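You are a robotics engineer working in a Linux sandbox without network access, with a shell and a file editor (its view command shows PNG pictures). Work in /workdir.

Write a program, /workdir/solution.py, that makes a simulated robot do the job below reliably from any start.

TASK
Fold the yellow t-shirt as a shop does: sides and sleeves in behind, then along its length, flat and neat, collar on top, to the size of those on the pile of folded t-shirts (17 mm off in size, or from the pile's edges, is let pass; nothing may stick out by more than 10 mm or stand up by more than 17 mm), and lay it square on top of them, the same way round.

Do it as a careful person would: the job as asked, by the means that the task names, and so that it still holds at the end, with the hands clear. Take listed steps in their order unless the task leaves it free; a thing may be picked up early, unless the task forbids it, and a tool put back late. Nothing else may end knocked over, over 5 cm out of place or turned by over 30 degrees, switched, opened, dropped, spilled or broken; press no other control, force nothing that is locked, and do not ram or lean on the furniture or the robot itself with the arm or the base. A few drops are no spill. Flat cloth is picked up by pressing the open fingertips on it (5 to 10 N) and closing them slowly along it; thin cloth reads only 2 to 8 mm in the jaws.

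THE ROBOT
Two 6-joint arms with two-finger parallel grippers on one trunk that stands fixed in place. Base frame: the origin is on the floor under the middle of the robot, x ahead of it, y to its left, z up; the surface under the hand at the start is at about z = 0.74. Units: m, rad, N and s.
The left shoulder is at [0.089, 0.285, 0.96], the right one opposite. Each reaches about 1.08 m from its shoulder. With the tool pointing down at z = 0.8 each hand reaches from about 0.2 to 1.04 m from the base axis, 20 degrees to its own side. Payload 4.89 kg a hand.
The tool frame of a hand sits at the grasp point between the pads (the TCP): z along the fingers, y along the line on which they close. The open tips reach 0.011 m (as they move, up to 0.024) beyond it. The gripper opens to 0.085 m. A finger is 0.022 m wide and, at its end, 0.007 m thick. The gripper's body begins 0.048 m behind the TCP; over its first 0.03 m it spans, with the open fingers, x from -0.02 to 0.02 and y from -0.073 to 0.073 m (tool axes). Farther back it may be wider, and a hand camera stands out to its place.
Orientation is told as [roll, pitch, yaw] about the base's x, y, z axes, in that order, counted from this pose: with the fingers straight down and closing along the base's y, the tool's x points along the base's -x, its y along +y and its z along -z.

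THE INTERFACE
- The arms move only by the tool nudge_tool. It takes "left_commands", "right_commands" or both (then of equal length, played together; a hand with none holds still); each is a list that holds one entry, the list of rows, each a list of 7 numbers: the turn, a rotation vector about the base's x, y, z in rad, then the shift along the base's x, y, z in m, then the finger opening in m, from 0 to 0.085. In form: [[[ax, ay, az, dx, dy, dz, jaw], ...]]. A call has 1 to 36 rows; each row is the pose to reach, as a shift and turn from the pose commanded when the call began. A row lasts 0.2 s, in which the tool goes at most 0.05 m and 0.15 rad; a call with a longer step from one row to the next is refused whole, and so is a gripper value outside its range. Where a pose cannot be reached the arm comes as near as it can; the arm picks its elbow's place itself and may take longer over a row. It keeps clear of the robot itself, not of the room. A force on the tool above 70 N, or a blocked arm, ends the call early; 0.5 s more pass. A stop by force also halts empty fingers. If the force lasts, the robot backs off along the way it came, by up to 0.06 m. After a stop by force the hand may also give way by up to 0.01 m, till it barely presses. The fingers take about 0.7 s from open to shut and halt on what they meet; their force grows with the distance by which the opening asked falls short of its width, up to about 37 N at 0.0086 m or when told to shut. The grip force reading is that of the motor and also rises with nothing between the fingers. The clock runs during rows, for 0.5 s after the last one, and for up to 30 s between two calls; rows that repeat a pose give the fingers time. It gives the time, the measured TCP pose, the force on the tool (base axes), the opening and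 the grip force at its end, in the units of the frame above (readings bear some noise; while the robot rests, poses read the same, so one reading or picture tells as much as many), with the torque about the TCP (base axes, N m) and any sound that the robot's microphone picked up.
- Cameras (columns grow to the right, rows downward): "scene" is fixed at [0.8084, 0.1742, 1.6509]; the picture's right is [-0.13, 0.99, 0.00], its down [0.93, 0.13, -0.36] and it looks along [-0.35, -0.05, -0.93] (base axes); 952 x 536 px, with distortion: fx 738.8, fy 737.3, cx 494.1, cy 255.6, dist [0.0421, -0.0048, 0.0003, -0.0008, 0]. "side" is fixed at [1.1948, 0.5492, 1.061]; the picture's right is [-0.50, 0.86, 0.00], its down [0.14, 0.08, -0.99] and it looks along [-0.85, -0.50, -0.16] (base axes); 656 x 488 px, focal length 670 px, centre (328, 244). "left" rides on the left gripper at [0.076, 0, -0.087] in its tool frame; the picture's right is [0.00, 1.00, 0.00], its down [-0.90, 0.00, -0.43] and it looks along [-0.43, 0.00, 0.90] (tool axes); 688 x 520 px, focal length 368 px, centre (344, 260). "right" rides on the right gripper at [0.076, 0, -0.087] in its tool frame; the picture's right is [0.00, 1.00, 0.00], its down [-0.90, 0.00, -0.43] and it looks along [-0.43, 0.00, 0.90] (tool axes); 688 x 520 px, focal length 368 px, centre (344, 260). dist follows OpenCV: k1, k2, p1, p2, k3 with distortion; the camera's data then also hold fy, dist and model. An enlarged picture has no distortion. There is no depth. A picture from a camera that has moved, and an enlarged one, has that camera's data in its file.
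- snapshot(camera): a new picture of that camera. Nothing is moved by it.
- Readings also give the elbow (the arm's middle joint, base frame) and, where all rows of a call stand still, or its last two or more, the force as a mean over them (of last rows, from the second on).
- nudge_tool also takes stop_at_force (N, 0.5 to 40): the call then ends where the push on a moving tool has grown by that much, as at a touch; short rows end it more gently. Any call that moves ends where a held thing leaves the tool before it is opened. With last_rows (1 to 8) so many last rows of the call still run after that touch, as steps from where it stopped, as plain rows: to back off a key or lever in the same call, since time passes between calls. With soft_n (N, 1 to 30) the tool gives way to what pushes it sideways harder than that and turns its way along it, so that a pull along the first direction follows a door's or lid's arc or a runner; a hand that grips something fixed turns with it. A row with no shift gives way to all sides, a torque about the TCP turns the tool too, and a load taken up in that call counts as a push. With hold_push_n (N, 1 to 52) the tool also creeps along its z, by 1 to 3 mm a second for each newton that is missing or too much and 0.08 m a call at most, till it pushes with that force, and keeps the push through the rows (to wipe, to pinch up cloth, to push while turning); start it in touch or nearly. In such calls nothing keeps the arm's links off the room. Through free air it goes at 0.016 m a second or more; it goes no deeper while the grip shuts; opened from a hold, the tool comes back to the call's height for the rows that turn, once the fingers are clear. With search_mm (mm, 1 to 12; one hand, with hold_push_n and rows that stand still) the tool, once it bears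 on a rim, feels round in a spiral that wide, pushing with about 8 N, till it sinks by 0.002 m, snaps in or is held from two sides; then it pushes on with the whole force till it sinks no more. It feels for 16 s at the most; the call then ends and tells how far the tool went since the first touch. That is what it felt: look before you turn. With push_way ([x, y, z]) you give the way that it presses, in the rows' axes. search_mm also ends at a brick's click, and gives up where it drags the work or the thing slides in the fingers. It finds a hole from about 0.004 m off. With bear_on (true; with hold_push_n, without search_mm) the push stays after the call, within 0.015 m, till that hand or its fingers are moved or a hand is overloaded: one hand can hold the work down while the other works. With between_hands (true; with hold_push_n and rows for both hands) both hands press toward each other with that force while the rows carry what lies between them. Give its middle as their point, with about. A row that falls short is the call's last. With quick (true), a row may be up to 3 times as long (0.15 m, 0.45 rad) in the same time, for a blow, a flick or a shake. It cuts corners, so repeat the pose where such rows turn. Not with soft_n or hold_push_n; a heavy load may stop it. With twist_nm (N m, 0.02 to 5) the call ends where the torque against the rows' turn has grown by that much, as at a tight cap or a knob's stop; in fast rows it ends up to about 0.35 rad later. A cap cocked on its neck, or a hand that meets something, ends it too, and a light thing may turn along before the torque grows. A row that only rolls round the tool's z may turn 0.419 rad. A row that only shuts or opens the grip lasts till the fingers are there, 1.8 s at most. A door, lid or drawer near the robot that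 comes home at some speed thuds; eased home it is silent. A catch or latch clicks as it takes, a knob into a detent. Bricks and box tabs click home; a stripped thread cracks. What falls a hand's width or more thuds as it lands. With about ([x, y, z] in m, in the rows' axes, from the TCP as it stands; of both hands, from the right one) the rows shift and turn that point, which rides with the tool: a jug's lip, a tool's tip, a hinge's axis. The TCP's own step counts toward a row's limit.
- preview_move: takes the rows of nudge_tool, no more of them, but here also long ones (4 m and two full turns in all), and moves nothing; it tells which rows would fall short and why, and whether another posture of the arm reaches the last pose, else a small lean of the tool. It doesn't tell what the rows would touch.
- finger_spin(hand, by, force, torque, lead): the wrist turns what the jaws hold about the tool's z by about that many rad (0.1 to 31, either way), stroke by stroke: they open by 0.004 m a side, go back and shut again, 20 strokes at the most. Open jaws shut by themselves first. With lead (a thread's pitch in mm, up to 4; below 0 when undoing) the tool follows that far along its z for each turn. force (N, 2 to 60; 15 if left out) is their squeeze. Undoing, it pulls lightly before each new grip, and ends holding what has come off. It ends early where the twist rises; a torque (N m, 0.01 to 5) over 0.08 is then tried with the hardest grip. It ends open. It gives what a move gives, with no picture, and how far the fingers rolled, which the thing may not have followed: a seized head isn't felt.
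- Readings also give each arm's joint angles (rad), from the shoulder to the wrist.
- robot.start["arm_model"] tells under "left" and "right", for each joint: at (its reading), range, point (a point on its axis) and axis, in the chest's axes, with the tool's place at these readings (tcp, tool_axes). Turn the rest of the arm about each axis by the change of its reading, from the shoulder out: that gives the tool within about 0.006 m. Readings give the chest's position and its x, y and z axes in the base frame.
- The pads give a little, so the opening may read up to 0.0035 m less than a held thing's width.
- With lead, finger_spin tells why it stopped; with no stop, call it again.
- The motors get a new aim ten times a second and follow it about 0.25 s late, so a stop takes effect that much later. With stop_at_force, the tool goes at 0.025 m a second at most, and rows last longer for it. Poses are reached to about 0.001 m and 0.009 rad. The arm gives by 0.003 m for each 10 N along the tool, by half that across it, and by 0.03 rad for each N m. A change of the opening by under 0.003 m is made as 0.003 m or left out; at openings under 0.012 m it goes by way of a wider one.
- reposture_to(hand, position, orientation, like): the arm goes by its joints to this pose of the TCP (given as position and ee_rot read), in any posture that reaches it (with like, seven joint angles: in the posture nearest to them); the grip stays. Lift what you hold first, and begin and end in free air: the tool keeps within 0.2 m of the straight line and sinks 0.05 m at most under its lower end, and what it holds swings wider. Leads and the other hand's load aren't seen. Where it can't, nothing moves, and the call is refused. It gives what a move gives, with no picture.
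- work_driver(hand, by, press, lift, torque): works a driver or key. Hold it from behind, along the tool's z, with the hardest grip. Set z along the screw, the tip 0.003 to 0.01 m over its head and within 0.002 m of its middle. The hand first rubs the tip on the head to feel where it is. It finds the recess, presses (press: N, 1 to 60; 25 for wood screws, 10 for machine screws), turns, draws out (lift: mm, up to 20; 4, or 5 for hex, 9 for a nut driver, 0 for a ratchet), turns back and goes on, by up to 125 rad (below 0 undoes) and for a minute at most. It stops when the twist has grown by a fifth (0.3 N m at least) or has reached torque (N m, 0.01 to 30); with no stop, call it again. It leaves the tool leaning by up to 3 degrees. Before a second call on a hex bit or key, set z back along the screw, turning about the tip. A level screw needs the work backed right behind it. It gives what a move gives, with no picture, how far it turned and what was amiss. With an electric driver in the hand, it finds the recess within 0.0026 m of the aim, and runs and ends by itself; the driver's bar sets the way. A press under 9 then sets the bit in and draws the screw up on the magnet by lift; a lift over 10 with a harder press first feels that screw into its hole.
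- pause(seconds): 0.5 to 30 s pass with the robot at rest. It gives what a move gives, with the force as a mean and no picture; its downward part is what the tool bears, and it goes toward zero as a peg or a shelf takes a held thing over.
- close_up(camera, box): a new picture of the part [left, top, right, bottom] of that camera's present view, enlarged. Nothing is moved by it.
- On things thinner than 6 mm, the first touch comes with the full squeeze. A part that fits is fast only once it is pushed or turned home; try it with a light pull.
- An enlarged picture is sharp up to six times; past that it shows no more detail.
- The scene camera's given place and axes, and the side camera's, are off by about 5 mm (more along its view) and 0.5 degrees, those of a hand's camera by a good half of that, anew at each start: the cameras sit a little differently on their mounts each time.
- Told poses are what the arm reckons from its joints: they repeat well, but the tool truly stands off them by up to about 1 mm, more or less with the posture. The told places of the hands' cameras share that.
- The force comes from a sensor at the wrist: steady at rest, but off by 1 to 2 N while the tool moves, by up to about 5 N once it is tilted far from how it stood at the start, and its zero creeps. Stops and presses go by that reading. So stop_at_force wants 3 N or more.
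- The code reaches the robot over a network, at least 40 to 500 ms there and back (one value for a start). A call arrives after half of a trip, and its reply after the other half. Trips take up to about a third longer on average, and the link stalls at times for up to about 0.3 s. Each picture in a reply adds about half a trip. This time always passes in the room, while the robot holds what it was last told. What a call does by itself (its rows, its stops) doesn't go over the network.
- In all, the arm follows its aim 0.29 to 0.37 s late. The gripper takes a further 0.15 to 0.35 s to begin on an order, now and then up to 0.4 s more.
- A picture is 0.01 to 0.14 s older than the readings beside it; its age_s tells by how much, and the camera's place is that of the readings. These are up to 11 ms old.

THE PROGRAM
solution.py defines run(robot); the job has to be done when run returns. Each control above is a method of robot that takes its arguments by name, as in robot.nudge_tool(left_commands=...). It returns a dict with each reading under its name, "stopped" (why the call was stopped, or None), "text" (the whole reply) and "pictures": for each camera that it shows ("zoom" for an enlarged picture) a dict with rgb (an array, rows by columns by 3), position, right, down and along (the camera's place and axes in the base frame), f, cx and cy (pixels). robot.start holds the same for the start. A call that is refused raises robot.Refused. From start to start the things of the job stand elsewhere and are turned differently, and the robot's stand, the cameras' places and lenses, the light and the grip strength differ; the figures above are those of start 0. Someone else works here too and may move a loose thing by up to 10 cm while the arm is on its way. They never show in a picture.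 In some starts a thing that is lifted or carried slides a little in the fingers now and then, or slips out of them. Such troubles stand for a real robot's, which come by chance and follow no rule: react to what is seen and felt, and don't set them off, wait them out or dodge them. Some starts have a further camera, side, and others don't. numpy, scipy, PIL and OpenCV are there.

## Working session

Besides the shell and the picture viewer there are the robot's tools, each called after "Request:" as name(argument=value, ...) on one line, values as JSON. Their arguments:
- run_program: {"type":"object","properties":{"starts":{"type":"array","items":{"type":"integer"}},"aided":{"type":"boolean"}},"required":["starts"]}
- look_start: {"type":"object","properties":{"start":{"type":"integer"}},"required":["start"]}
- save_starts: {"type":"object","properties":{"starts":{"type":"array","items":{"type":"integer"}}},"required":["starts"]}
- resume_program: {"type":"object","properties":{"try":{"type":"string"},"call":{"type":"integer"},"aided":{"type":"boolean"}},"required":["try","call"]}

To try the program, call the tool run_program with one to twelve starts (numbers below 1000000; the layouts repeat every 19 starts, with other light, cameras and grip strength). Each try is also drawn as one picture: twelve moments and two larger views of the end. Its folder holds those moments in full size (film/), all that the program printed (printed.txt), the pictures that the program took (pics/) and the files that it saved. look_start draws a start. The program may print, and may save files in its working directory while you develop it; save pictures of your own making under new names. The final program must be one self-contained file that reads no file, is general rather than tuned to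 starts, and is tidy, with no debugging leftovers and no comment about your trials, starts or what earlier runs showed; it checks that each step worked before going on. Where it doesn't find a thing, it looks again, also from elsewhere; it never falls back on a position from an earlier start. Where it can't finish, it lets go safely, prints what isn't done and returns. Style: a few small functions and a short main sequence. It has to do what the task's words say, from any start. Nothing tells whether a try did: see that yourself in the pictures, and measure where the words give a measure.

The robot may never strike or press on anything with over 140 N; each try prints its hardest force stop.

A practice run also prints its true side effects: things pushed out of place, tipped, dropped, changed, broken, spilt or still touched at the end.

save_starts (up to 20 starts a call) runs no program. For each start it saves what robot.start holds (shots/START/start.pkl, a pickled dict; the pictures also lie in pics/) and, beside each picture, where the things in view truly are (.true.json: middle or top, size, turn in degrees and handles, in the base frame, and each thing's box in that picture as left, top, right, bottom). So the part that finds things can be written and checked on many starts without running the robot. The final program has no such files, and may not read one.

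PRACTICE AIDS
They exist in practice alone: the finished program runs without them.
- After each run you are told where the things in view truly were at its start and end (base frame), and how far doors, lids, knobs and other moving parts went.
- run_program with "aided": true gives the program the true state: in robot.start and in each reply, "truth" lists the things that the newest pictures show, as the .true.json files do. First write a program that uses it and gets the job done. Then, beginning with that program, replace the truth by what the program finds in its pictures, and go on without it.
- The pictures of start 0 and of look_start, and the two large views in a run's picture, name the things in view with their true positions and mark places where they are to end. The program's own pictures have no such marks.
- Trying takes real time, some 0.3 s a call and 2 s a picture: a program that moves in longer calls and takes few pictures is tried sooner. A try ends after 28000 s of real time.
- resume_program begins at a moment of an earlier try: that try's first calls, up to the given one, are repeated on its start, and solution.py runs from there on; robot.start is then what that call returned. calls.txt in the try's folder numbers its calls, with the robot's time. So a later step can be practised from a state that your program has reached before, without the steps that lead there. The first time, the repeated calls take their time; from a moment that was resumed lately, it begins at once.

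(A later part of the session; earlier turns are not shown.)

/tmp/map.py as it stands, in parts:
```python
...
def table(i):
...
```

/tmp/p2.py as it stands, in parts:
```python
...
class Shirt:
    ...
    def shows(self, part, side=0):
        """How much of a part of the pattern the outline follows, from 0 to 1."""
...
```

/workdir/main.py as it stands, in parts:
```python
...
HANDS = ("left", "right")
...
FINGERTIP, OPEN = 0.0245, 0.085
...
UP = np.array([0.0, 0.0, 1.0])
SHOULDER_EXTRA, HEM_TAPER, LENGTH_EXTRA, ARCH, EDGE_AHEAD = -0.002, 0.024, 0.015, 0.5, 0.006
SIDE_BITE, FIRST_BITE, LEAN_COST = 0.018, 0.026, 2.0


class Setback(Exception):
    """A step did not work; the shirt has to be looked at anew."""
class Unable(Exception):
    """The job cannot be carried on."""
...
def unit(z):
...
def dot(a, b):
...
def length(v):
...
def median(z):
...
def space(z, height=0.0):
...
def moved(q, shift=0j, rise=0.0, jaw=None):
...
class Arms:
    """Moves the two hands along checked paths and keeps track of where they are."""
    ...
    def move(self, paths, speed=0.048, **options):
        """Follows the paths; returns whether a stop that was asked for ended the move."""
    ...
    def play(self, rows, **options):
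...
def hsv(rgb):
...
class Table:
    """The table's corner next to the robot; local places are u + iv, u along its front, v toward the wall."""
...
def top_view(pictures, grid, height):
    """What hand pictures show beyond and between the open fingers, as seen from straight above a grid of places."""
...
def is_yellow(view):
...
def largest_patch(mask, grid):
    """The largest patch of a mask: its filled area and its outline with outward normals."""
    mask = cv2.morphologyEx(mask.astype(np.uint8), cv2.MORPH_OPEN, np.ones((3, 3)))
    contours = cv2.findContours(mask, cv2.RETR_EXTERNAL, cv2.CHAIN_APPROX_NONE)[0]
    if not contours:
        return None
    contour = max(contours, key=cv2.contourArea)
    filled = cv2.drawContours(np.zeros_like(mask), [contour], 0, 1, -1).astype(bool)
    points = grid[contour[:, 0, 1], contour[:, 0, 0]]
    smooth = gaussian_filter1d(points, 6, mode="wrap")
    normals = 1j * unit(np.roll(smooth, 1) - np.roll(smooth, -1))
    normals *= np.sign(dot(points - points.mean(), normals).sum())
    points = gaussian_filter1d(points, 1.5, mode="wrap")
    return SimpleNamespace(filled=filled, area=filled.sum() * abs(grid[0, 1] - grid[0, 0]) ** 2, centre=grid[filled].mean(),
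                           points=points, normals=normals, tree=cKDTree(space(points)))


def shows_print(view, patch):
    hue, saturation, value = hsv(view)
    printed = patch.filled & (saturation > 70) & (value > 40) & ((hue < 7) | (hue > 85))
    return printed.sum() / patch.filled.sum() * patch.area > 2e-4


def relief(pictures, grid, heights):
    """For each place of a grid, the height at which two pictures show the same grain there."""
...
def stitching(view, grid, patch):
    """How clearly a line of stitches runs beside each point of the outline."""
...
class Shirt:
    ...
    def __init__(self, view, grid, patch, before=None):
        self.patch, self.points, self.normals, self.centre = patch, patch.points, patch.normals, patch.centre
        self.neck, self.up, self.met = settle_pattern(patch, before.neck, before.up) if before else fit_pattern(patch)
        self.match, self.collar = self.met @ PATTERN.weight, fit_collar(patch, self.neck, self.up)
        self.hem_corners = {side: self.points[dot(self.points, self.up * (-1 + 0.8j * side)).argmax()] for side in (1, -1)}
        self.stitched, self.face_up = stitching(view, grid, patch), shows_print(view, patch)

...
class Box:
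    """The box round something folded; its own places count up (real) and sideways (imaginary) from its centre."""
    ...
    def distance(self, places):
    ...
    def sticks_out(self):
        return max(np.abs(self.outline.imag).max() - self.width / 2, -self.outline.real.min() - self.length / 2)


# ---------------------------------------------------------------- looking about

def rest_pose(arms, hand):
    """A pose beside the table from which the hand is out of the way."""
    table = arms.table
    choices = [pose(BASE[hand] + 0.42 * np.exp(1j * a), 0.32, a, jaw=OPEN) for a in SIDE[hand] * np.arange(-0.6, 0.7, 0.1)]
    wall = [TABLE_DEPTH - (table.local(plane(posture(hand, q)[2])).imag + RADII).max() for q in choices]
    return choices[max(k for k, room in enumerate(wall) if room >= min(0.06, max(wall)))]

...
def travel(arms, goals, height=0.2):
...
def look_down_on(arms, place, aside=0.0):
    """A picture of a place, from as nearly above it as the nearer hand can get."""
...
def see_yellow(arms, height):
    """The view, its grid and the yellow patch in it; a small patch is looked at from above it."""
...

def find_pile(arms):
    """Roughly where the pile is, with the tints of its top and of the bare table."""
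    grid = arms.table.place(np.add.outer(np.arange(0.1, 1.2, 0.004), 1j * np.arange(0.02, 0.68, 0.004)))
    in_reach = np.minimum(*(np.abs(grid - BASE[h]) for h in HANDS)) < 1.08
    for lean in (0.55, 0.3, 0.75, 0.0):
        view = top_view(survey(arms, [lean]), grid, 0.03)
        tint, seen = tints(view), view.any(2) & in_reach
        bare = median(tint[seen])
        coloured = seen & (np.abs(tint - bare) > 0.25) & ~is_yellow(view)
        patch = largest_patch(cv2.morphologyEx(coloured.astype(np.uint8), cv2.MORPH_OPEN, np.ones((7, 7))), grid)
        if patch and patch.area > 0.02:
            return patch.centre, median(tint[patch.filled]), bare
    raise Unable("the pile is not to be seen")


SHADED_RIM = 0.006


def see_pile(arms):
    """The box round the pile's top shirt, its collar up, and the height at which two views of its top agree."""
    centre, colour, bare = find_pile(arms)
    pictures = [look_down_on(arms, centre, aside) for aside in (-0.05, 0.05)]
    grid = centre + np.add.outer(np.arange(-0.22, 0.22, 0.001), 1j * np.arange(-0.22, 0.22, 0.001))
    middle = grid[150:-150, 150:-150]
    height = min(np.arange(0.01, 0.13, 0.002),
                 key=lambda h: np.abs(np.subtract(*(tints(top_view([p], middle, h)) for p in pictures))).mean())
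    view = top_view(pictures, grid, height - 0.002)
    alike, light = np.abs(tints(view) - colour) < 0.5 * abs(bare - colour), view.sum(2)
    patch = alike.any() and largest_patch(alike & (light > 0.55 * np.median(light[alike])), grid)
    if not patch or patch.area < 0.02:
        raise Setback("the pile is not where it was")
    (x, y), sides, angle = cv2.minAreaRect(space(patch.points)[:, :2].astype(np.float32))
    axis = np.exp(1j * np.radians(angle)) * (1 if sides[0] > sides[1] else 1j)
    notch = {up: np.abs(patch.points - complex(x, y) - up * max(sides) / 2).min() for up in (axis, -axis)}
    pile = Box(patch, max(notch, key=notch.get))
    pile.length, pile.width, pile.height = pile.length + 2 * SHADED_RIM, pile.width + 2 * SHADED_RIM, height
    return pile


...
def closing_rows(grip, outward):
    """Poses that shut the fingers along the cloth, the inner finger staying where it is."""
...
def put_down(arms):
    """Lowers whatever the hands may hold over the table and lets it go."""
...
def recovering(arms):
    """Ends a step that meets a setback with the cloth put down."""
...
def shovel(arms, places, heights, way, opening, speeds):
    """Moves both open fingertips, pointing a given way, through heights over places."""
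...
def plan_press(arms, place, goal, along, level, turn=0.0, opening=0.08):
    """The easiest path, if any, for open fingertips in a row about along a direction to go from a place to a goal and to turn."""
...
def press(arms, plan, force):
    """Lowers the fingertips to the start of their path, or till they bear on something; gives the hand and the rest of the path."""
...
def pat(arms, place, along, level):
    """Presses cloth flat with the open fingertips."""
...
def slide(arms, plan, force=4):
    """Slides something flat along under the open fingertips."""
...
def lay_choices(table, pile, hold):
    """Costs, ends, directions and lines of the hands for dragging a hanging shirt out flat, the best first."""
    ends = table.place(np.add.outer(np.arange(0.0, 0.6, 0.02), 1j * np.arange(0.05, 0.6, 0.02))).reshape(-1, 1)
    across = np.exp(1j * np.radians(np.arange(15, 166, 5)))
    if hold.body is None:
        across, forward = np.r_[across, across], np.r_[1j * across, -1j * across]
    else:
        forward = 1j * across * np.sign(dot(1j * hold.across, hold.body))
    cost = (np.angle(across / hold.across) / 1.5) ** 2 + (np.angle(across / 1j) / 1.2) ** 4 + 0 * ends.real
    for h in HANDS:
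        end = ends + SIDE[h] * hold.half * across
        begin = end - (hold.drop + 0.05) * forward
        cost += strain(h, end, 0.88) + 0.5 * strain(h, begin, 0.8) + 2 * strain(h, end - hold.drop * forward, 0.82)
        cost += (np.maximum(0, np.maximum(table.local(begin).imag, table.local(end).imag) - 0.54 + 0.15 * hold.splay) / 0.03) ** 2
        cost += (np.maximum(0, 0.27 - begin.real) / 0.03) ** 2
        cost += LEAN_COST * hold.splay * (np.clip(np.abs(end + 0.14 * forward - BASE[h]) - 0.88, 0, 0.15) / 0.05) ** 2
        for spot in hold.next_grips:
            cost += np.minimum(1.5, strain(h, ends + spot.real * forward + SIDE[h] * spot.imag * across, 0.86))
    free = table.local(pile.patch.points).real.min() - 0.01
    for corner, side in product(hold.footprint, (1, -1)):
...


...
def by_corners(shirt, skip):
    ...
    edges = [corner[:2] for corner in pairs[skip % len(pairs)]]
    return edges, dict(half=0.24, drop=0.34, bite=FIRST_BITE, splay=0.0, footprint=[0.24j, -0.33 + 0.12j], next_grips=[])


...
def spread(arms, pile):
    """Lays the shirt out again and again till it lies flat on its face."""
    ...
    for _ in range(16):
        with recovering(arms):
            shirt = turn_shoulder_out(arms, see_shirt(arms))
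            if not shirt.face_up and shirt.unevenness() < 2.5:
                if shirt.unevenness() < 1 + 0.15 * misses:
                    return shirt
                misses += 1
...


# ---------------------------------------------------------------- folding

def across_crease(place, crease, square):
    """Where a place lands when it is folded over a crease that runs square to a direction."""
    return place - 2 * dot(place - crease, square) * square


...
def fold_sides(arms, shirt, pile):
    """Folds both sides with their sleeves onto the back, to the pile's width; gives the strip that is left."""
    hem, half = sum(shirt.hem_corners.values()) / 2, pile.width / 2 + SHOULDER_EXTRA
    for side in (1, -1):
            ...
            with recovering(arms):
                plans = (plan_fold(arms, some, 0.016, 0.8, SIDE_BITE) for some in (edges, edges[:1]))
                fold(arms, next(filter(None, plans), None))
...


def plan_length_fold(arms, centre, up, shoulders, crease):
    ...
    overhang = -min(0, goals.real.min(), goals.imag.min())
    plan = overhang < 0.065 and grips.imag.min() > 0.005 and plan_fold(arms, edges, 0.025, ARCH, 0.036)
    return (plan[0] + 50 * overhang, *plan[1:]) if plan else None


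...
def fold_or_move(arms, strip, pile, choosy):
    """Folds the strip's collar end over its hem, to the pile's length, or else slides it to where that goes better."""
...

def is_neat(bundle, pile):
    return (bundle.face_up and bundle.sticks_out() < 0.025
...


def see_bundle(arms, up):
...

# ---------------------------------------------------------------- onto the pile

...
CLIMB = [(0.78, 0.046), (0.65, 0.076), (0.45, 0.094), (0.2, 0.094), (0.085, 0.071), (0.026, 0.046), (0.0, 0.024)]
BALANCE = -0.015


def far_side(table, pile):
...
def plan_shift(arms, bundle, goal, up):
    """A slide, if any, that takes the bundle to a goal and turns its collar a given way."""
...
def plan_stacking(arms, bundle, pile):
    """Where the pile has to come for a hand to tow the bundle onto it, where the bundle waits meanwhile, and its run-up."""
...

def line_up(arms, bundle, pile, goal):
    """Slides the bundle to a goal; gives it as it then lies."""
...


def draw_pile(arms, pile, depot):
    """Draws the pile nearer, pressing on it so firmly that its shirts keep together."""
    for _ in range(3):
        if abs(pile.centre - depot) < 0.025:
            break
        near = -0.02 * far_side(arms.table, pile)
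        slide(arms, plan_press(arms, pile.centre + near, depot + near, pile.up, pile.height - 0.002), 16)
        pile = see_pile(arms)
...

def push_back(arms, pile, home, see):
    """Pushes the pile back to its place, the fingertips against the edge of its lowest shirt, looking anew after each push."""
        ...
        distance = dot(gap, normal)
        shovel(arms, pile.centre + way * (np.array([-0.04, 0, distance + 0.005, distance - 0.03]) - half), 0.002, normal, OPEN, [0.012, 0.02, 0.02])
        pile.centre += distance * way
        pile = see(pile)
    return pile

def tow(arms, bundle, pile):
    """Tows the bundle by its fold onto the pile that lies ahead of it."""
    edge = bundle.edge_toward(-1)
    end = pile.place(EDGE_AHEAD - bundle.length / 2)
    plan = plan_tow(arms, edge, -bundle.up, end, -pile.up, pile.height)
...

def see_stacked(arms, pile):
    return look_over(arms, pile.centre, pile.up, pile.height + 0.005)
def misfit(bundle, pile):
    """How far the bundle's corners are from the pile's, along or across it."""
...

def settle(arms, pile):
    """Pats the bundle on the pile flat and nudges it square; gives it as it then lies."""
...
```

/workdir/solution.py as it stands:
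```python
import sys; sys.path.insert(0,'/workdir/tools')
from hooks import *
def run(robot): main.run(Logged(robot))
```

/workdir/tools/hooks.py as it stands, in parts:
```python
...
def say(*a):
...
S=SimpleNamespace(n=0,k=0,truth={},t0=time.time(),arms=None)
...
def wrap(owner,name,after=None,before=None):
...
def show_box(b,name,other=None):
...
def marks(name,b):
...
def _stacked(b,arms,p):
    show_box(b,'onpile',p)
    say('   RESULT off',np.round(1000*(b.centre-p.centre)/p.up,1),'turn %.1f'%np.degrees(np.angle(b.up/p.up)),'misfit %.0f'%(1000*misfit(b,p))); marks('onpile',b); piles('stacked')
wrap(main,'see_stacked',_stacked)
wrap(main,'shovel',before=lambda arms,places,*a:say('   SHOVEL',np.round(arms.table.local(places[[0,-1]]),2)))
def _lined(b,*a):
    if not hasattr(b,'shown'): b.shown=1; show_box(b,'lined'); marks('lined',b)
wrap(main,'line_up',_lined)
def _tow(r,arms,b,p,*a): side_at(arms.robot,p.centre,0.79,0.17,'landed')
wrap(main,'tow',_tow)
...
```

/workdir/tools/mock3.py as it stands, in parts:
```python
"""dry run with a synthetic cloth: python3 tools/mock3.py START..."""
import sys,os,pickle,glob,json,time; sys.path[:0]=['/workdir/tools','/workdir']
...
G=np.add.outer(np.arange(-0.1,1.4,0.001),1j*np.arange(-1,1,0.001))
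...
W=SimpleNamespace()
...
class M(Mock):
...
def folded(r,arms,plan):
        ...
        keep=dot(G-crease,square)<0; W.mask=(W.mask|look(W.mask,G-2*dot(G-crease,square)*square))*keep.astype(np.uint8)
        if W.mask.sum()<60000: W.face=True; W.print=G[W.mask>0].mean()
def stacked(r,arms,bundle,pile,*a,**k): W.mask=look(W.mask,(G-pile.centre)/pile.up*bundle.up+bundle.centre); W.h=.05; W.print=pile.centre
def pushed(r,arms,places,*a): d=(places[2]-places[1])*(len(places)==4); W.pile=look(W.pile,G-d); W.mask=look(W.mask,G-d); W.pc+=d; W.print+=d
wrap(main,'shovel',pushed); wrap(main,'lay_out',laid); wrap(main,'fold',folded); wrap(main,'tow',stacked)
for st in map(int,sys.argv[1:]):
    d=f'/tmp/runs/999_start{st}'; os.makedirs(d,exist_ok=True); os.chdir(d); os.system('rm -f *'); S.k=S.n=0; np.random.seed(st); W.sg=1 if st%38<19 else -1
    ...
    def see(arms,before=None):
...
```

View /workdir/viz/a.jpg

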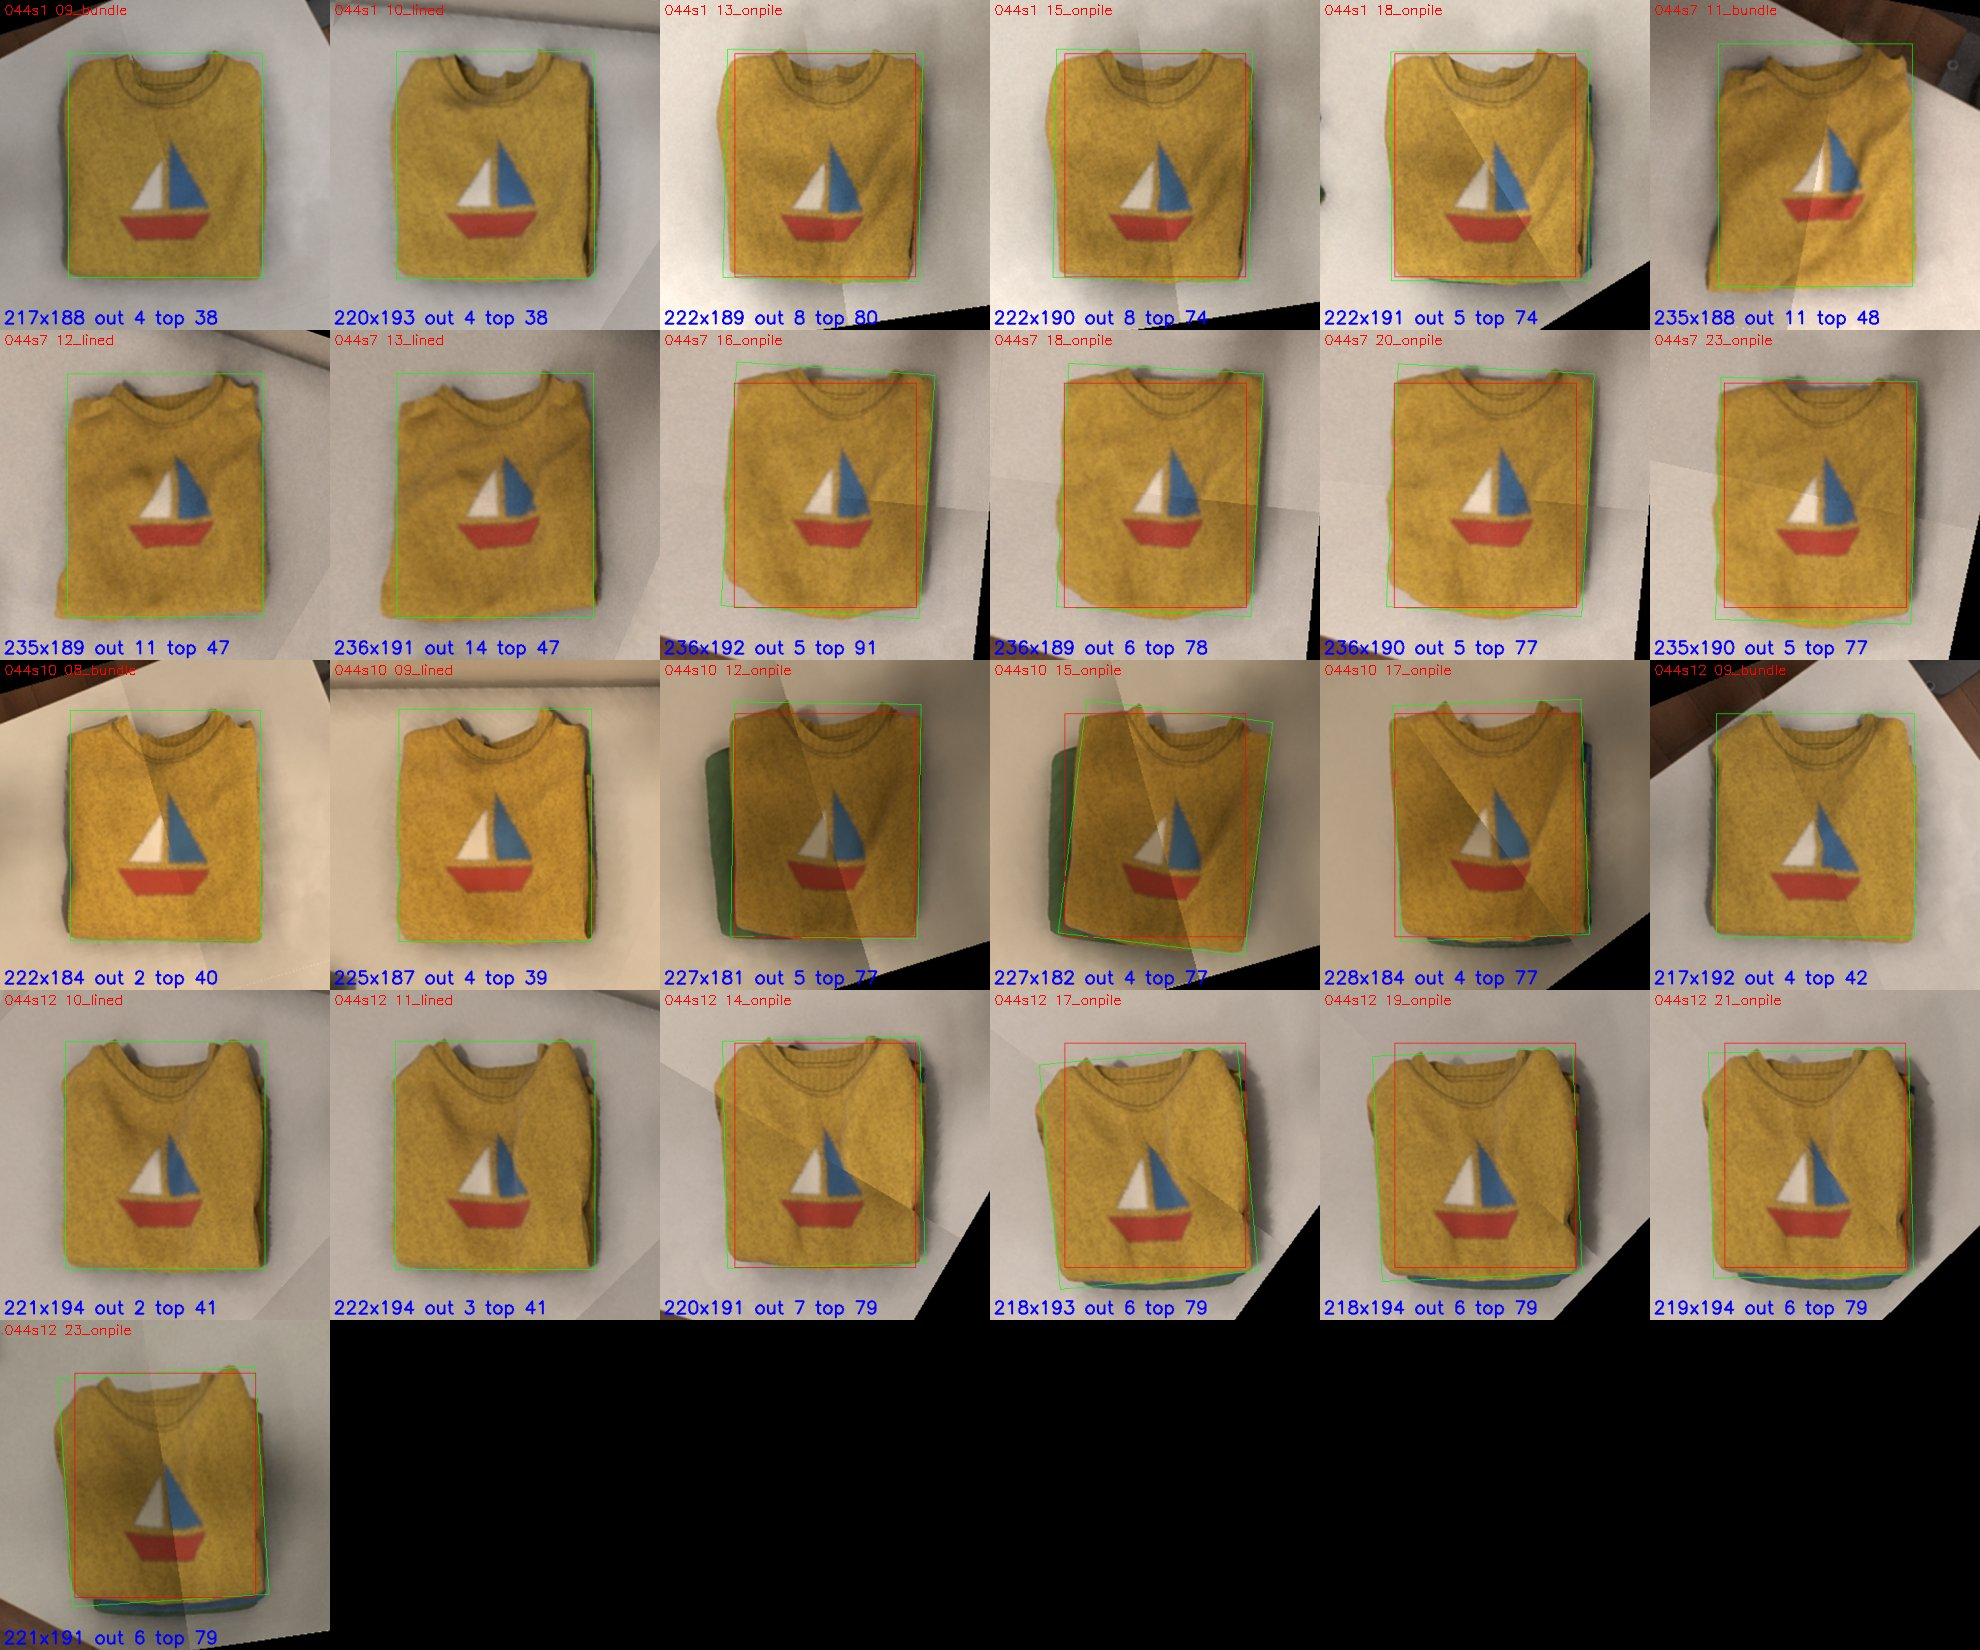

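```bash
cd /workdir; cp main.py tools/main_v45pre.py; python3 - <<'EOF'
s=open('main.py').read()
def rep(a,b,n=1):
    global s
    assert s.count(a)>=1,a
    assert n is None or s.count(a)==n,(a,s.count(a))
    s=s.replace(a,b)
rep('''SHOULDER_EXTRA, HEM_TAPER, LENGTH_EXTRA, ARCH, EDGE_AHEAD = -0.002, 0.024, 0.015, 0.5, 0.006
SIDE_BITE, FIRST_BITE, LEAN_COST = 0.018, 0.026, 2.0
''','''SIZE_LIMIT, STICK_OUT_LIMIT, STAND_UP_LIMIT = 0.017, 0.010, 0.017
''')
rep('''# ---------------------------------------------------------------- folding
''','''# ---------------------------------------------------------------- folding

# The side creases lie this far inside the pile's width at the shoulders and at the hem; the last fold takes up some length.
SHOULDER_INSET, HEM_INSET, FOLD_ALLOWANCE = 0.002, 0.024, 0.015

''')
rep("pile.width / 2 + SHOULDER_EXTRA","pile.width / 2 - SHOULDER_INSET"); rep("HEM_TAPER","HEM_INSET"); rep("LENGTH_EXTRA","FOLD_ALLOWANCE")
rep("0.025, ARCH, 0.036","0.025, 0.5, 0.036"); rep("0.8, SIDE_BITE","0.8, 0.018"); rep("bite=FIRST_BITE","bite=0.026"); rep("LEAN_COST *","2 *")
rep('''SHADED_RIM = 0.006


''','')
rep('''# ---------------------------------------------------------------- looking about
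''','''# ---------------------------------------------------------------- looking about

SHADED_RIM = 0.006  # the rounded rim of a folded shirt is too dark to show its colour

''')
rep('''    points = gaussian_filter1d(points, 1.5, mode="wrap")
    return SimpleNamespace(filled=filled, area=filled.sum() * abs(grid[0, 1] - grid[0, 0]) ** 2, centre=grid[filled].mean(),
                           points=points, normals=normals, tree=cKDTree(space(points)))
''','''    points = gaussian_filter1d(points, 1.5, mode="wrap")
    _, sides, angle = cv2.minAreaRect(space(points)[:, :2].astype(np.float32))
    return SimpleNamespace(filled=filled, area=filled.sum() * abs(grid[0, 1] - grid[0, 0]) ** 2, centre=grid[filled].mean(),
                           axis=np.exp(1j * np.radians(angle)) * (1 if sides[0] > sides[1] else 1j),
                           points=points, normals=normals, tree=cKDTree(space(points)))
''')
rep('''def shows_print(view, patch):
    hue, saturation, value = hsv(view)
    printed = patch.filled & (saturation > 70) & (value > 40) & ((hue < 7) | (hue > 85))
    return printed.sum() / patch.filled.sum() * patch.area > 2e-4
''','''def find_print(view, grid, patch):
    """The middle of the print on the shirt's front, if it shows."""
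    hue, saturation, value = hsv(view)
    printed = patch.filled & (saturation > 70) & (value > 40) & ((hue < 7) | (hue > 85))
    return median(grid[printed]) if printed.sum() / patch.filled.sum() * patch.area > 2e-4 else None
''')
rep("stitching(view, grid, patch), shows_print(view, patch)","stitching(view, grid, patch), find_print(view, grid, patch) is not None")
rep('''        return max(np.abs(self.outline.imag).max() - self.width / 2, -self.outline.real.min() - self.length / 2)
''','''        return max(np.abs(self.outline.imag).max() - self.width / 2, -self.outline.real.min() - self.length / 2)


class Bundle(Box):
    """The folded shirt in a view from above; its collar is at the end that lies farthest from the print."""

    def __init__(self, view, grid, patch):
        printed = find_print(view, grid, patch)
        self.face_up = printed is not None
        super().__init__(patch, min(patch.axis * 1j ** np.arange(4), key=lambda up: dot(printed - patch.centre, up)) if self.face_up else patch.axis)
''')
rep('''    (x, y), sides, angle = cv2.minAreaRect(space(patch.points)[:, :2].astype(np.float32))
    axis = np.exp(1j * np.radians(angle)) * (1 if sides[0] > sides[1] else 1j)
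    notch = {up: np.abs(patch.points - complex(x, y) - up * max(sides) / 2).min() for up in (axis, -axis)}
''','''    notch = {up: np.abs(patch.points - patch.centre - up * dot(patch.points - patch.centre, up).max()).min() for up in (patch.axis, -patch.axis)}
''')
a=s.index("def is_neat(bundle, pile):"); b=s.index("# ---------------------------------------------------------------- onto the pile")
s=s[:a]+'''def is_folded(bundle, pile):
    return (bundle.face_up and bundle.sticks_out() < 0.025
            and abs(bundle.length - pile.length) < 0.04 and abs(bundle.width - pile.width) < 0.03)


def flaws(bundle, pile, slack=0.0):
    """What is amiss with the fold, given some slack for what towing and patting will still smooth out."""
    found = {"does not show its front": not bundle.face_up,
             "is not of the pile's size": max(abs(bundle.length - pile.length), abs(bundle.width - pile.width)) > SIZE_LIMIT,
             "has a part that sticks out": bundle.sticks_out() > STICK_OUT_LIMIT + slack,
             "has a part that stands up": bundle.stands_up > STAND_UP_LIMIT + 2 * slack}
    return [flaw for flaw, is_so in found.items() if is_so]


def look_over(arms, place, up, base):
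    """The bundle near a place and on a base level, with its highest spot and how far that stands up."""
    pictures = [look_down_on(arms, place, aside) for aside in (-0.05, 0.05)]
    grid = place + up * np.add.outer(np.arange(0.2, -0.2, -0.001), 1j * np.arange(0.2, -0.2, -0.001))
    view = top_view(pictures, grid, base + 0.017)
    patch = largest_patch(is_yellow(view), grid)
    if not patch or patch.area < 0.02:
        raise Setback("the t-shirt is not where it should be")
    bundle = Bundle(view, grid, patch)
    inner = cv2.erode(patch.filled.astype(np.uint8), np.ones((15, 15))) > 0
    heights = relief(pictures, grid, base + np.arange(0.0, 0.065, 0.0015))[inner]
    bundle.peak, bundle.stands_up = grid[inner][heights.argmax()], heights.max() - np.median(heights)
    return bundle


def fold_length(arms, strip, pile):
    """Folds the strip along its length; gives the bundle, which lies face up."""
    for attempt in range(6):
        with recovering(arms):
            fold_or_move(arms, strip, pile, attempt == 0)
        bundle = see_bundle(arms)
        if is_folded(bundle, pile):
            return look_over(arms, bundle.centre, bundle.up, 0.0)
        strip = Box(bundle.patch, strip.up)
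        if strip.length < 0.38:
            break
    raise Setback("the collar end does not fold over")


def make_bundle(arms, pile):
    """Spreads the shirt out and folds it, keeping the hands off the pile."""
    arms.table.obstacle = pile
    try:
        return fold_length(arms, fold_sides(arms, spread(arms, pile), pile), pile)
    finally:
        arms.table.obstacle = None


'''+s[b:]
rep('''def find_pile(arms):''','''def see_bundle(arms):
    return Bundle(*see_yellow(arms, 0.018))


def find_pile(arms):''')
rep('''BALANCE = -0.015
''','''BALANCE = -0.015  # the spot on the bundle by which it slides without turning
''')
rep("EDGE_AHEAD - bundle.length","0.006 - bundle.length")
a=s.index("def line_up("); b=s.index("def push_back(")
s=s[:a]+'''def draw_pile(arms, pile, depot):
    """Draws the pile nearer, pressing on it so firmly that its shirts keep together."""
    near = -0.02 * far_side(arms.table, pile)
    slide(arms, plan_press(arms, pile.centre + near, depot + near, pile.up, pile.height - 0.002), 16)


'''+s[b:]
rep('''def see_stacked(arms, pile):''','''def bring_onto(arms, pile):
    """Lines bundle and pile up within reach and tows the one onto the other; gives the pile, and whether that has worked."""
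    plan = None
    for step in range(14):
        with recovering(arms):
            bundle = see_bundle(arms)
            if not pile.distance(bundle.centre):
                return pile, True
            if pile.distance(bundle.patch.points).min() > 0.005:
                pile = see_pile(arms)
            if not is_folded(bundle, pile):
                break
            depot, wait, run_up = plan or plan_stacking(arms, bundle, pile)
            slack, plan = 0.021 + 0.002 * step, None
            goal = pile.place(run_up) if abs(pile.centre - depot) < slack else wait
            if abs(goal - bundle.centre) + 0.1 * abs(np.angle(pile.up / bundle.up)) > slack:
                slide(arms, plan_shift(arms, bundle, goal, pile.up))
            elif goal == wait:
                draw_pile(arms, pile, depot)
            else:
                tow(arms, bundle, pile)
            plan = depot, wait, run_up
    return pile, False


def see_stacked(arms, pile):''')
a=s.index("def settle(arms, pile):")
s=s[:a]+'''def lies_square(bundle, pile):
    """Whether the bundle lies the way the pile does and reaches to its edges all round."""
    outline = (bundle.patch.points - pile.centre) / pile.up
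    ends = [dot(outline, way).max() - half for way, half in zip((1, 1j, -1, -1j), (pile.length / 2, pile.width / 2) * 2)]
    return np.abs(ends).max() < SIZE_LIMIT and abs(np.angle(bundle.up / pile.up)) < 0.14


def settle(arms, pile):
    """Pats the bundle on the pile flat and nudges it square; gives it as it then lies."""
    with recovering(arms):
        pat(arms, pile.place(0.026 - pile.length / 2), 1j * pile.up, pile.height + 0.006)
    for step in range(8):
        bundle = see_stacked(arms, pile)
        off, turn = pile.centre - bundle.centre, np.angle(pile.up / bundle.up)
        if step > 3 and lies_square(bundle, pile) and bundle.stands_up < STAND_UP_LIMIT - 0.004:
            return bundle
        with recovering(arms):
            if misfit(bundle, pile) > 0.012 and (abs(off) > 0.008 or abs(turn) > 0.1):
                place = bundle.place(BALANCE)
                slide(arms, plan_press(arms, place, place + off + 0.005 * unit(off), bundle.up, pile.height + 0.008, 2 * turn * (abs(turn) > 0.1)))
            elif bundle.stands_up > 0.007:
                spot = (bundle.peak - bundle.centre) / bundle.up
                pat(arms, bundle.place(complex(np.clip(spot.real, -0.09, 0.075), np.clip(spot.imag, -0.07, 0.07))), pile.up, pile.height + 0.006)
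            else:
                return bundle
    return see_stacked(arms, pile)


def stack(arms, place):
    """Lays the bundle square on the pile and leaves that in its place; gives the pile and what is amiss."""
    def follow(pile):
        top = see_stacked(arms, pile)
        pile.up = top.up / turn
        pile.centre = top.centre - offset * pile.up
        return pile

    pile = see_pile(arms)
    home = place if abs(pile.centre - place) < 0.04 else pile.centre
    pile, landed = bring_onto(arms, pile)
    if not landed:
        push_back(arms, pile, home, lambda _: see_pile(arms))
        raise Setback("the folded t-shirt does not come onto the pile")
    bundle = settle(arms, pile)
    amiss = ["the t-shirt " + flaw for flaw in flaws(bundle, pile)] + ["the t-shirt does not lie square on the pile"] * (not lies_square(bundle, pile))
    offset, turn = (bundle.centre - pile.centre) / pile.up, bundle.up / pile.up
    pile = push_back(arms, pile, home, follow)
    if abs(pile.centre - home) > 0.045:
        raise Unable("the pile is not back in its place")
    return pile, amiss


def take_off(arms, pile):
    """Lifts the shirt off the pile by its chest and puts it down on the free part of the table."""
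    for _ in range(3):
        with recovering(arms):
            spot = pile.place(0.03)
            hand = press(arms, plan_press(arms, spot, spot, pile.up, pile.height, opening=0.05), 7)[0]
            arms.play({hand: closing_rows(arms.aim[hand], 1j * np.exp(1j * arms.aim[hand][3]))})
            arms.move({hand: [moved(arms.aim[hand], rise=0.3)]})
            put_down(arms)
        if pile.distance(see_bundle(arms).centre) > 0.05:
            return
    raise Unable("the t-shirt is not folded well and does not come off the pile")


# ---------------------------------------------------------------- the job

def do_job(arms):
    """Folds the shirt and stacks it, anew if that does not come out well."""
    place = None
    for chances_left in range(4, -1, -1):
        with recovering(arms):
            pile = see_pile(arms)
            place = place or pile.centre
            amiss = flaws(make_bundle(arms, pile), pile, 0.006)
            if amiss and chances_left:
                raise Setback("the fold " + " and ".join(amiss))
            pile, amiss = stack(arms, place)
            if not amiss:
                return
            if chances_left < 2:
                raise Unable("; ".join(amiss))
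            take_off(arms, pile)
    raise Unable("the t-shirt does not come to lie folded on the pile")


def run(robot):
    arms = Arms(robot, Table([robot.start["pictures"][camera] for camera in ("scene", *HANDS)]))
    try:
        do_job(arms)
    except Unable as reason:
        print("Not done:", reason)
    with recovering(arms):
        travel(arms, {})
'''
rep('''        shovel(arms, pile.centre + way * (np.array([-0.04, 0, distance + 0.005, distance - 0.03]) - half), 0.002, normal, OPEN, [0.012, 0.02, 0.02])
        pile.centre += distance * way
        pile = see(pile)
''','''        with recovering(arms):
            shovel(arms, pile.centre + way * (np.array([-0.04, 0, distance + 0.005, distance - 0.03]) - half), 0.002, normal, OPEN, [0.012, 0.02, 0.02])
            pile.centre += distance * way
        pile = see(pile)
''')
open('main.py','w').write(s)
h=open('tools/hooks.py').read()
h=h.replace("""def _lined(b,*a):
    if not hasattr(b,'shown'): b.shown=1; show_box(b,'lined'); marks('lined',b)
wrap(main,'line_up',_lined)
""","""def _lined(arms,b,p): say('   TOW from',np.round(1000*(b.centre-p.centre)/p.up),'turn %.1f'%np.degrees(np.angle(b.up/p.up)))
wrap(main,'tow',before=_lined)
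wrap(main,'see_bundle',lambda b,arms:(show_box(b,'lined'),marks('lined',b)))
wrap(main,'stack',lambda r,*a:say('   STACKED',r[1]))
wrap(main,'take_off',before=lambda *a:say('   TAKEOFF'))
""").replace("'misfit %.0f'%(1000*misfit(b,p)))","'misfit %.0f'%(1000*misfit(b,p)),'square',lies_square(b,p),'up %.0f'%(1000*b.stands_up),flaws(b,p))")
open('tools/hooks.py','w').write(h)
m=open('tools/mock3.py').read()
m=m.replace("W.print=G[W.mask>0].mean()","W.print=G[W.mask>0].mean()+.03*square").replace("W.print=pile.centre","W.print=pile.place(-.03)")
m=m.replace("for st in map(int","main.relief=lambda p,g,h:np.full(g.shape,h[10]); S.relief=np.zeros((400,400))\nfor st in map(int")
open('tools/mock3.py','w').write(m)
EOF
python3 -m pyflakes main.py 2>&1 | head; (timeout 550 python3 tools/mock3.py 4 12  > /tmp/o1 2>&1 &  timeout 550 python3 tools/mock3.py 9 10 > /tmp/o2 2>&1; wait); cat /tmp/o1 /tmp/o2 | grep -v "SHIRT\|PINCH\|PLAN\|RELIEF\|BOX" | cut -c1-140
```

```text
python3.13: No module named pyflakes
===== 4 clock 263.9 cpu 83
  1    PILE (0.913+0.236j) local (0.623+0.226j) yaw -124.3 size 0.229 0.187 h 0.032
  1    FOLD cost 0.5 {'l': 0.24, 'r': 0.6}
  1    FOLD cost 3.0 {'r': 0.24, 'l': 0.6}
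  1    PLACE 0.3 (0.28+0.27j)
  1    SLIDE [0.29+0.22j 0.28+0.29j] 0.0 4 {'right': 'lean 0.00'}
  1    PLACE 0.6 (0.28+0.27j)
  1    SLIDE [0.28+0.27j 0.3 +0.27j] 0.0 4 {'right': 'lean 0.00'}
  1    FOLD cost 0.2 {'l': 0.6, 'r': 0.65}
  1    PILE (0.913+0.236j) local (0.623+0.226j) yaw -124.3 size 0.229 0.187 h 0.032
  1    PILE (0.913+0.236j) local (0.623+0.226j) yaw -124.3 size 0.229 0.187 h 0.032
  1    DEPOT [0.348+0.28j  0.401+0.545j] 0.27
  1    SLIDE [0.18+0.22j 0.4 +0.53j] 2.19 4 {'right': 'lean 0.22'}
  1    PILE (0.913+0.236j) local (0.623+0.226j) yaw -124.3 size 0.229 0.187 h 0.032
  1    SLIDE [0.6 +0.23j 0.33+0.28j] 0.0 16 {'left': 'lean 0.00'}
  1    PILE (0.755+0.005j) local (0.348+0.28j) yaw -124.3 size 0.229 0.188 h 0.032
  1    TOW from (266-5j) turn -0.0
  1    RESULT off (3.5+5.5j) turn -0.1 misfit 10 square True up 0 []
  1    SHOVEL [0.22+0.31j 0.5 +0.25j]
  1    RESULT off (3.4+9.5j) turn -0.0 misfit 14 square True up 0 []
  1    STACKED []
===== 12 clock 729.5 cpu 47
  1    PILE (0.95+0.267j) local (0.678+0.185j) yaw -116.8 size 0.227 0.187 h 0.034
  1    FOLD cost 0.7 {'l': 0.11, 'r': 0.6}
  1    FOLD cost 2.0 {'r': 0.24, 'l': 0.6}
  1    FOLD cost 0.0 {'l': 0.6, 'r': 0.6}
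  1    PRINT Setback: the fold is not of the pile's size
  1    PILE (0.95+0.267j) local (0.678+0.185j) yaw -116.8 size 0.227 0.187 h 0.034
  1    FOLD cost 0.7 {'l': 0.11, 'r': 0.6}
  1    FOLD cost 2.0 {'r': 0.24, 'l': 0.6}
  1    FOLD cost 0.0 {'l': 0.6, 'r': 0.6}
  1    PRINT Setback: the fold is not of the pile's size
  1    PILE (0.95+0.267j) local (0.678+0.185j) yaw -116.8 size 0.227 0.187 h 0.034
  1    FOLD cost 0.7 {'l': 0.11, 'r': 0.6}
  1    FOLD cost 2.0 {'r': 0.24, 'l': 0.6}
  1    FOLD cost 0.0 {'l': 0.6, 'r': 0.6}
===== 9 clock 301.4 cpu 84
  1    PILE (0.932-0.454j) local (0.698+0.2j) yaw -163.8 size 0.230 0.190 h 0.034
  1    SLIDE [0.37+0.27j 0.22+0.22j] 0.0 4 {'right': 'lean 0.00'}
  1    SLIDE [0.22+0.22j 0.22+0.22j] 0.52 4 {'right': 'lean 0.00'}
  1    FOLD cost 5.9 {'r': 0.24, 'l': -0.12}
  1    FOLD cost 0.0 {'r': 0.24}
  1    FOLD cost 0.0 {'r': 0.6}
  1    PLACE 5.7 (0.34+0.09j)
  1    SLIDE [0.33+0.24j 0.34+0.07j] 0.0 4 {'right': 'lean 0.00'}
  1    FOLD cost 5.2 {'l': 0.25, 'r': -0.35}
  1    PILE (0.933-0.454j) local (0.699+0.2j) yaw -163.7 size 0.231 0.191 h 0.032
  1    PILE (0.933-0.454j) local (0.699+0.2j) yaw -163.7 size 0.231 0.191 h 0.032
  1    DEPOT [0.507+0.256j 0.594+0.554j] 0.31
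  1    SLIDE [0.23+0.08j 0.59+0.54j] 1.94 4 {'right': 'lean 0.00'}
  1    PILE (0.933-0.454j) local (0.699+0.2j) yaw -163.7 size 0.231 0.190 h 0.032
  1    SLIDE [0.68+0.21j 0.49+0.26j] 0.0 16 {'right': 'lean 0.00'}
  1    PILE (0.74-0.51j) local (0.506+0.256j) yaw -163.6 size 0.230 0.190 h 0.032
  1    TOW from (307-4j) turn -0.1
  1    RESULT off (3.9+3.6j) turn -0.2 misfit 10 square True up 0 []
  1    SHOVEL [0.38+0.29j 0.58+0.23j]
  1    RESULT off (3.9+7.3j) turn 0.0 misfit 14 square True up 0 []
  1    STACKED []
===== 10 clock 277.5 cpu 37
  1    PILE (0.926+0.24j) local (0.631+0.284j) yaw -120.5 size 0.228 0.187 h 0.034
  1    FOLD cost 0.5 {'l': 0.27, 'r': 0.6}
  1    FOLD cost 3.0 {'r': 0.25, 'l': 0.6}
  1    PLACE 0.8 (0.26+0.27j)
  1    SLIDE [0.29+0.26j 0.24+0.28j] 0.0 4 {'left': 'lean 0.00'}
  1    FOLD cost 1.1 {'l': 0.6, 'r': 0.6}
  1    PILE (0.926+0.24j) local (0.631+0.284j) yaw -120.5 size 0.228 0.187 h 0.034
  1    PILE (0.926+0.24j) local (0.631+0.284j) yaw -120.5 size 0.228 0.187 h 0.034
  1    DEPOT [0.553+0.15j  0.354+0.449j] 0.27
  1    SLIDE [0.16+0.22j 0.35+0.43j] 2.26 4 {'right': 'lean 0.00'}
  1    PILE (0.926+0.24j) local (0.631+0.284j) yaw -120.5 size 0.228 0.187 h 0.034
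  1    SLIDE [0.61+0.29j 0.53+0.16j] 0.0 16 {'left': 'lean 0.00'}
  1    PILE (0.777+0.282j) local (0.554+0.149j) yaw -120.5 size 0.228 0.187 h 0.034
  1    SLIDE [0.35+0.43j 0.62+0.4j ] -0.0 4 {'left': 'lean 0.32'}
  1    PILE (0.777+0.282j) local (0.554+0.15j) yaw -120.5 size 0.229 0.187 h 0.032
  1    TOW from (265+2j) turn -0.1
  1    RESULT off (7.4+2.1j) turn 0.0 misfit 12 square True up 0 []
  1    SHOVEL [0.47+0.01j 0.56+0.15j]
  1    RESULT off (11.5+3j) turn -0.0 misfit 16 square True up 0 []
  1    STACKED []
```

```bash
cd /workdir; cp main.py tools/main_v45.py; cat solution.py
```

```text
import sys; sys.path.insert(0,'/workdir/tools')
from hooks import *
def run(robot): main.run(Logged(robot))
```

Request:
run_program(starts=[57,60,61,62,65,66], aided=true)

```text
start 57: the program ran to its end; ended at 347 s after 180 calls; force stops 0; side effects: none; picture: runs/045_start57/film.png
truly, at the start (base frame, m): yellow t-shirt middle [0.686, 0.063, 0.766], its own corners (two of the hem, then the upper outer ends) [[0.696, 0.046, 0.741], [0.706, 0.113, 0.741], [0.712, 0.154, 0.745], [0.691, -0.036, 0.741]], the middle of its top edge [0.759, 0.152, 0.741], 24% lying open
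truly, at the end (base frame, m): yellow t-shirt middle [0.922, 0.275, 0.794], its own corners (two of the hem, then the upper outer ends) [[0.975, 0.233, 0.792], [0.951, 0.208, 0.792], [0.967, 0.273, 0.8], [0.923, 0.278, 0.787]], the middle of its top edge [1.003, 0.21, 0.783], 28% lying open

start 60: the program ran to its end; ended at 374 s after 181 calls; force stops 0; side effects: none; picture: runs/045_start60/film.png
truly, at the start (base frame, m): yellow t-shirt middle [0.713, 0.102, 0.766], its own corners (two of the hem, then the upper outer ends) [[0.718, 0.084, 0.741], [0.744, 0.146, 0.741], [0.759, 0.185, 0.745], [0.694, 0.005, 0.741]], the middle of its top edge [0.804, 0.171, 0.741], 24% lying open; folded blue t-shirt middle [0.971, 0.313, 0.771], turned -145.0 degrees; folded green t-shirt middle [0.976, 0.304, 0.75], turned -147.0 degrees
truly, at the end (base frame, m): yellow t-shirt middle [0.966, 0.325, 0.793], its own corners (two of the hem, then the upper outer ends) [[1.012, 0.274, 0.791], [0.985, 0.251, 0.79], [1.02, 0.325, 0.802], [0.989, 0.331, 0.79]], the middle of its top edge [1.023, 0.243, 0.785], 27% lying open

start 61: the program ran to its end; ended at 419 s after 206 calls; force stops 0; side effects: none; picture: runs/045_start61/film.png
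truly, at the start (base frame, m): yellow t-shirt middle [0.712, -0.006, 0.766], its own corners (two of the hem, then the upper outer ends) [[0.713, -0.025, 0.741], [0.751, 0.03, 0.741], [0.775, 0.065, 0.745], [0.673, -0.097, 0.741]], the middle of its top edge [0.816, 0.043, 0.741], 24% lying open; folded blue t-shirt middle [0.916, 0.231, 0.771], turned -125.0 degrees; folded green t-shirt middle [0.932, 0.232, 0.75], turned -127.0 degrees
truly, at the end (base frame, m): yellow t-shirt middle [0.898, 0.234, 0.795], its own corners (two of the hem, then the upper outer ends) [[0.973, 0.22, 0.79], [0.948, 0.211, 0.79], [0.895, 0.243, 0.786], [0.919, 0.258, 0.791]], the middle of its top edge [0.99, 0.164, 0.783], 28% lying open

start 62: the program ran to its end; ended at 492 s after 209 calls; force stops 0; side effects: none; picture: runs/045_start62/film.png
truly, at the start (base frame, m): yellow t-shirt middle [0.642, -0.463, 0.766], its own corners (two of the hem, then the upper outer ends) [[0.634, -0.479, 0.741], [0.695, -0.452, 0.741], [0.733, -0.434, 0.745], [0.562, -0.521, 0.741]], the middle of its top edge [0.757, -0.474, 0.741], 24% lying open
truly, at the end (base frame, m): yellow t-shirt middle [0.928, -0.384, 0.793], its own corners (two of the hem, then the upper outer ends) [[0.935, -0.417, 0.789], [0.917, -0.408, 0.789], [0.946, -0.444, 0.799], [0.957, -0.465, 0.783]], the middle of its top edge [0.881, -0.499, 0.789], 30% lying open

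start 65: the program ran to its end; ended at 1061 s after 426 calls; force stops 0; side effects: none; picture: runs/045_start65/film.png
truly, at the start (base frame, m): yellow t-shirt middle [0.655, -0.515, 0.766], its own corners (two of the hem, then the upper outer ends) [[0.657, -0.534, 0.741], [0.695, -0.479, 0.741], [0.719, -0.444, 0.745], [0.616, -0.606, 0.741]], the middle of its top edge [0.76, -0.467, 0.741], 24% lying open
truly, at the end (base frame, m): yellow t-shirt middle [0.599, -0.525, 0.746], its own corners (two of the hem, then the upper outer ends) [[0.677, -0.788, 0.752], [0.486, -0.547, 0.746], [0.725, -0.293, 0.761], [0.406, -0.636, 0.747]], the middle of its top edge [0.508, -0.394, 0.742], 63% lying open

start 66: the program ran to its end; ended at 12 s after 9 calls; force stops 0; side effects: none; picture: runs/045_start66/film.png
truly, at the start (base frame, m): yellow t-shirt middle [0.603, -0.528, 0.766], its own corners (two of the hem, then the upper outer ends) [[0.591, -0.543, 0.741], [0.657, -0.53, 0.741], [0.698, -0.522, 0.745], [0.512, -0.566, 0.741]], the middle of its top edge [0.712, -0.567, 0.741], 24% lying open
truly, at the end (base frame, m): yellow t-shirt middle [0.603, -0.528, 0.766], its own corners (two of the hem, then the upper outer ends) [[0.591, -0.543, 0.741], [0.657, -0.53, 0.741], [0.698, -0.522, 0.745], [0.512, -0.566, 0.741]], the middle of its top edge [0.712, -0.567, 0.741], 24% lying open
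```

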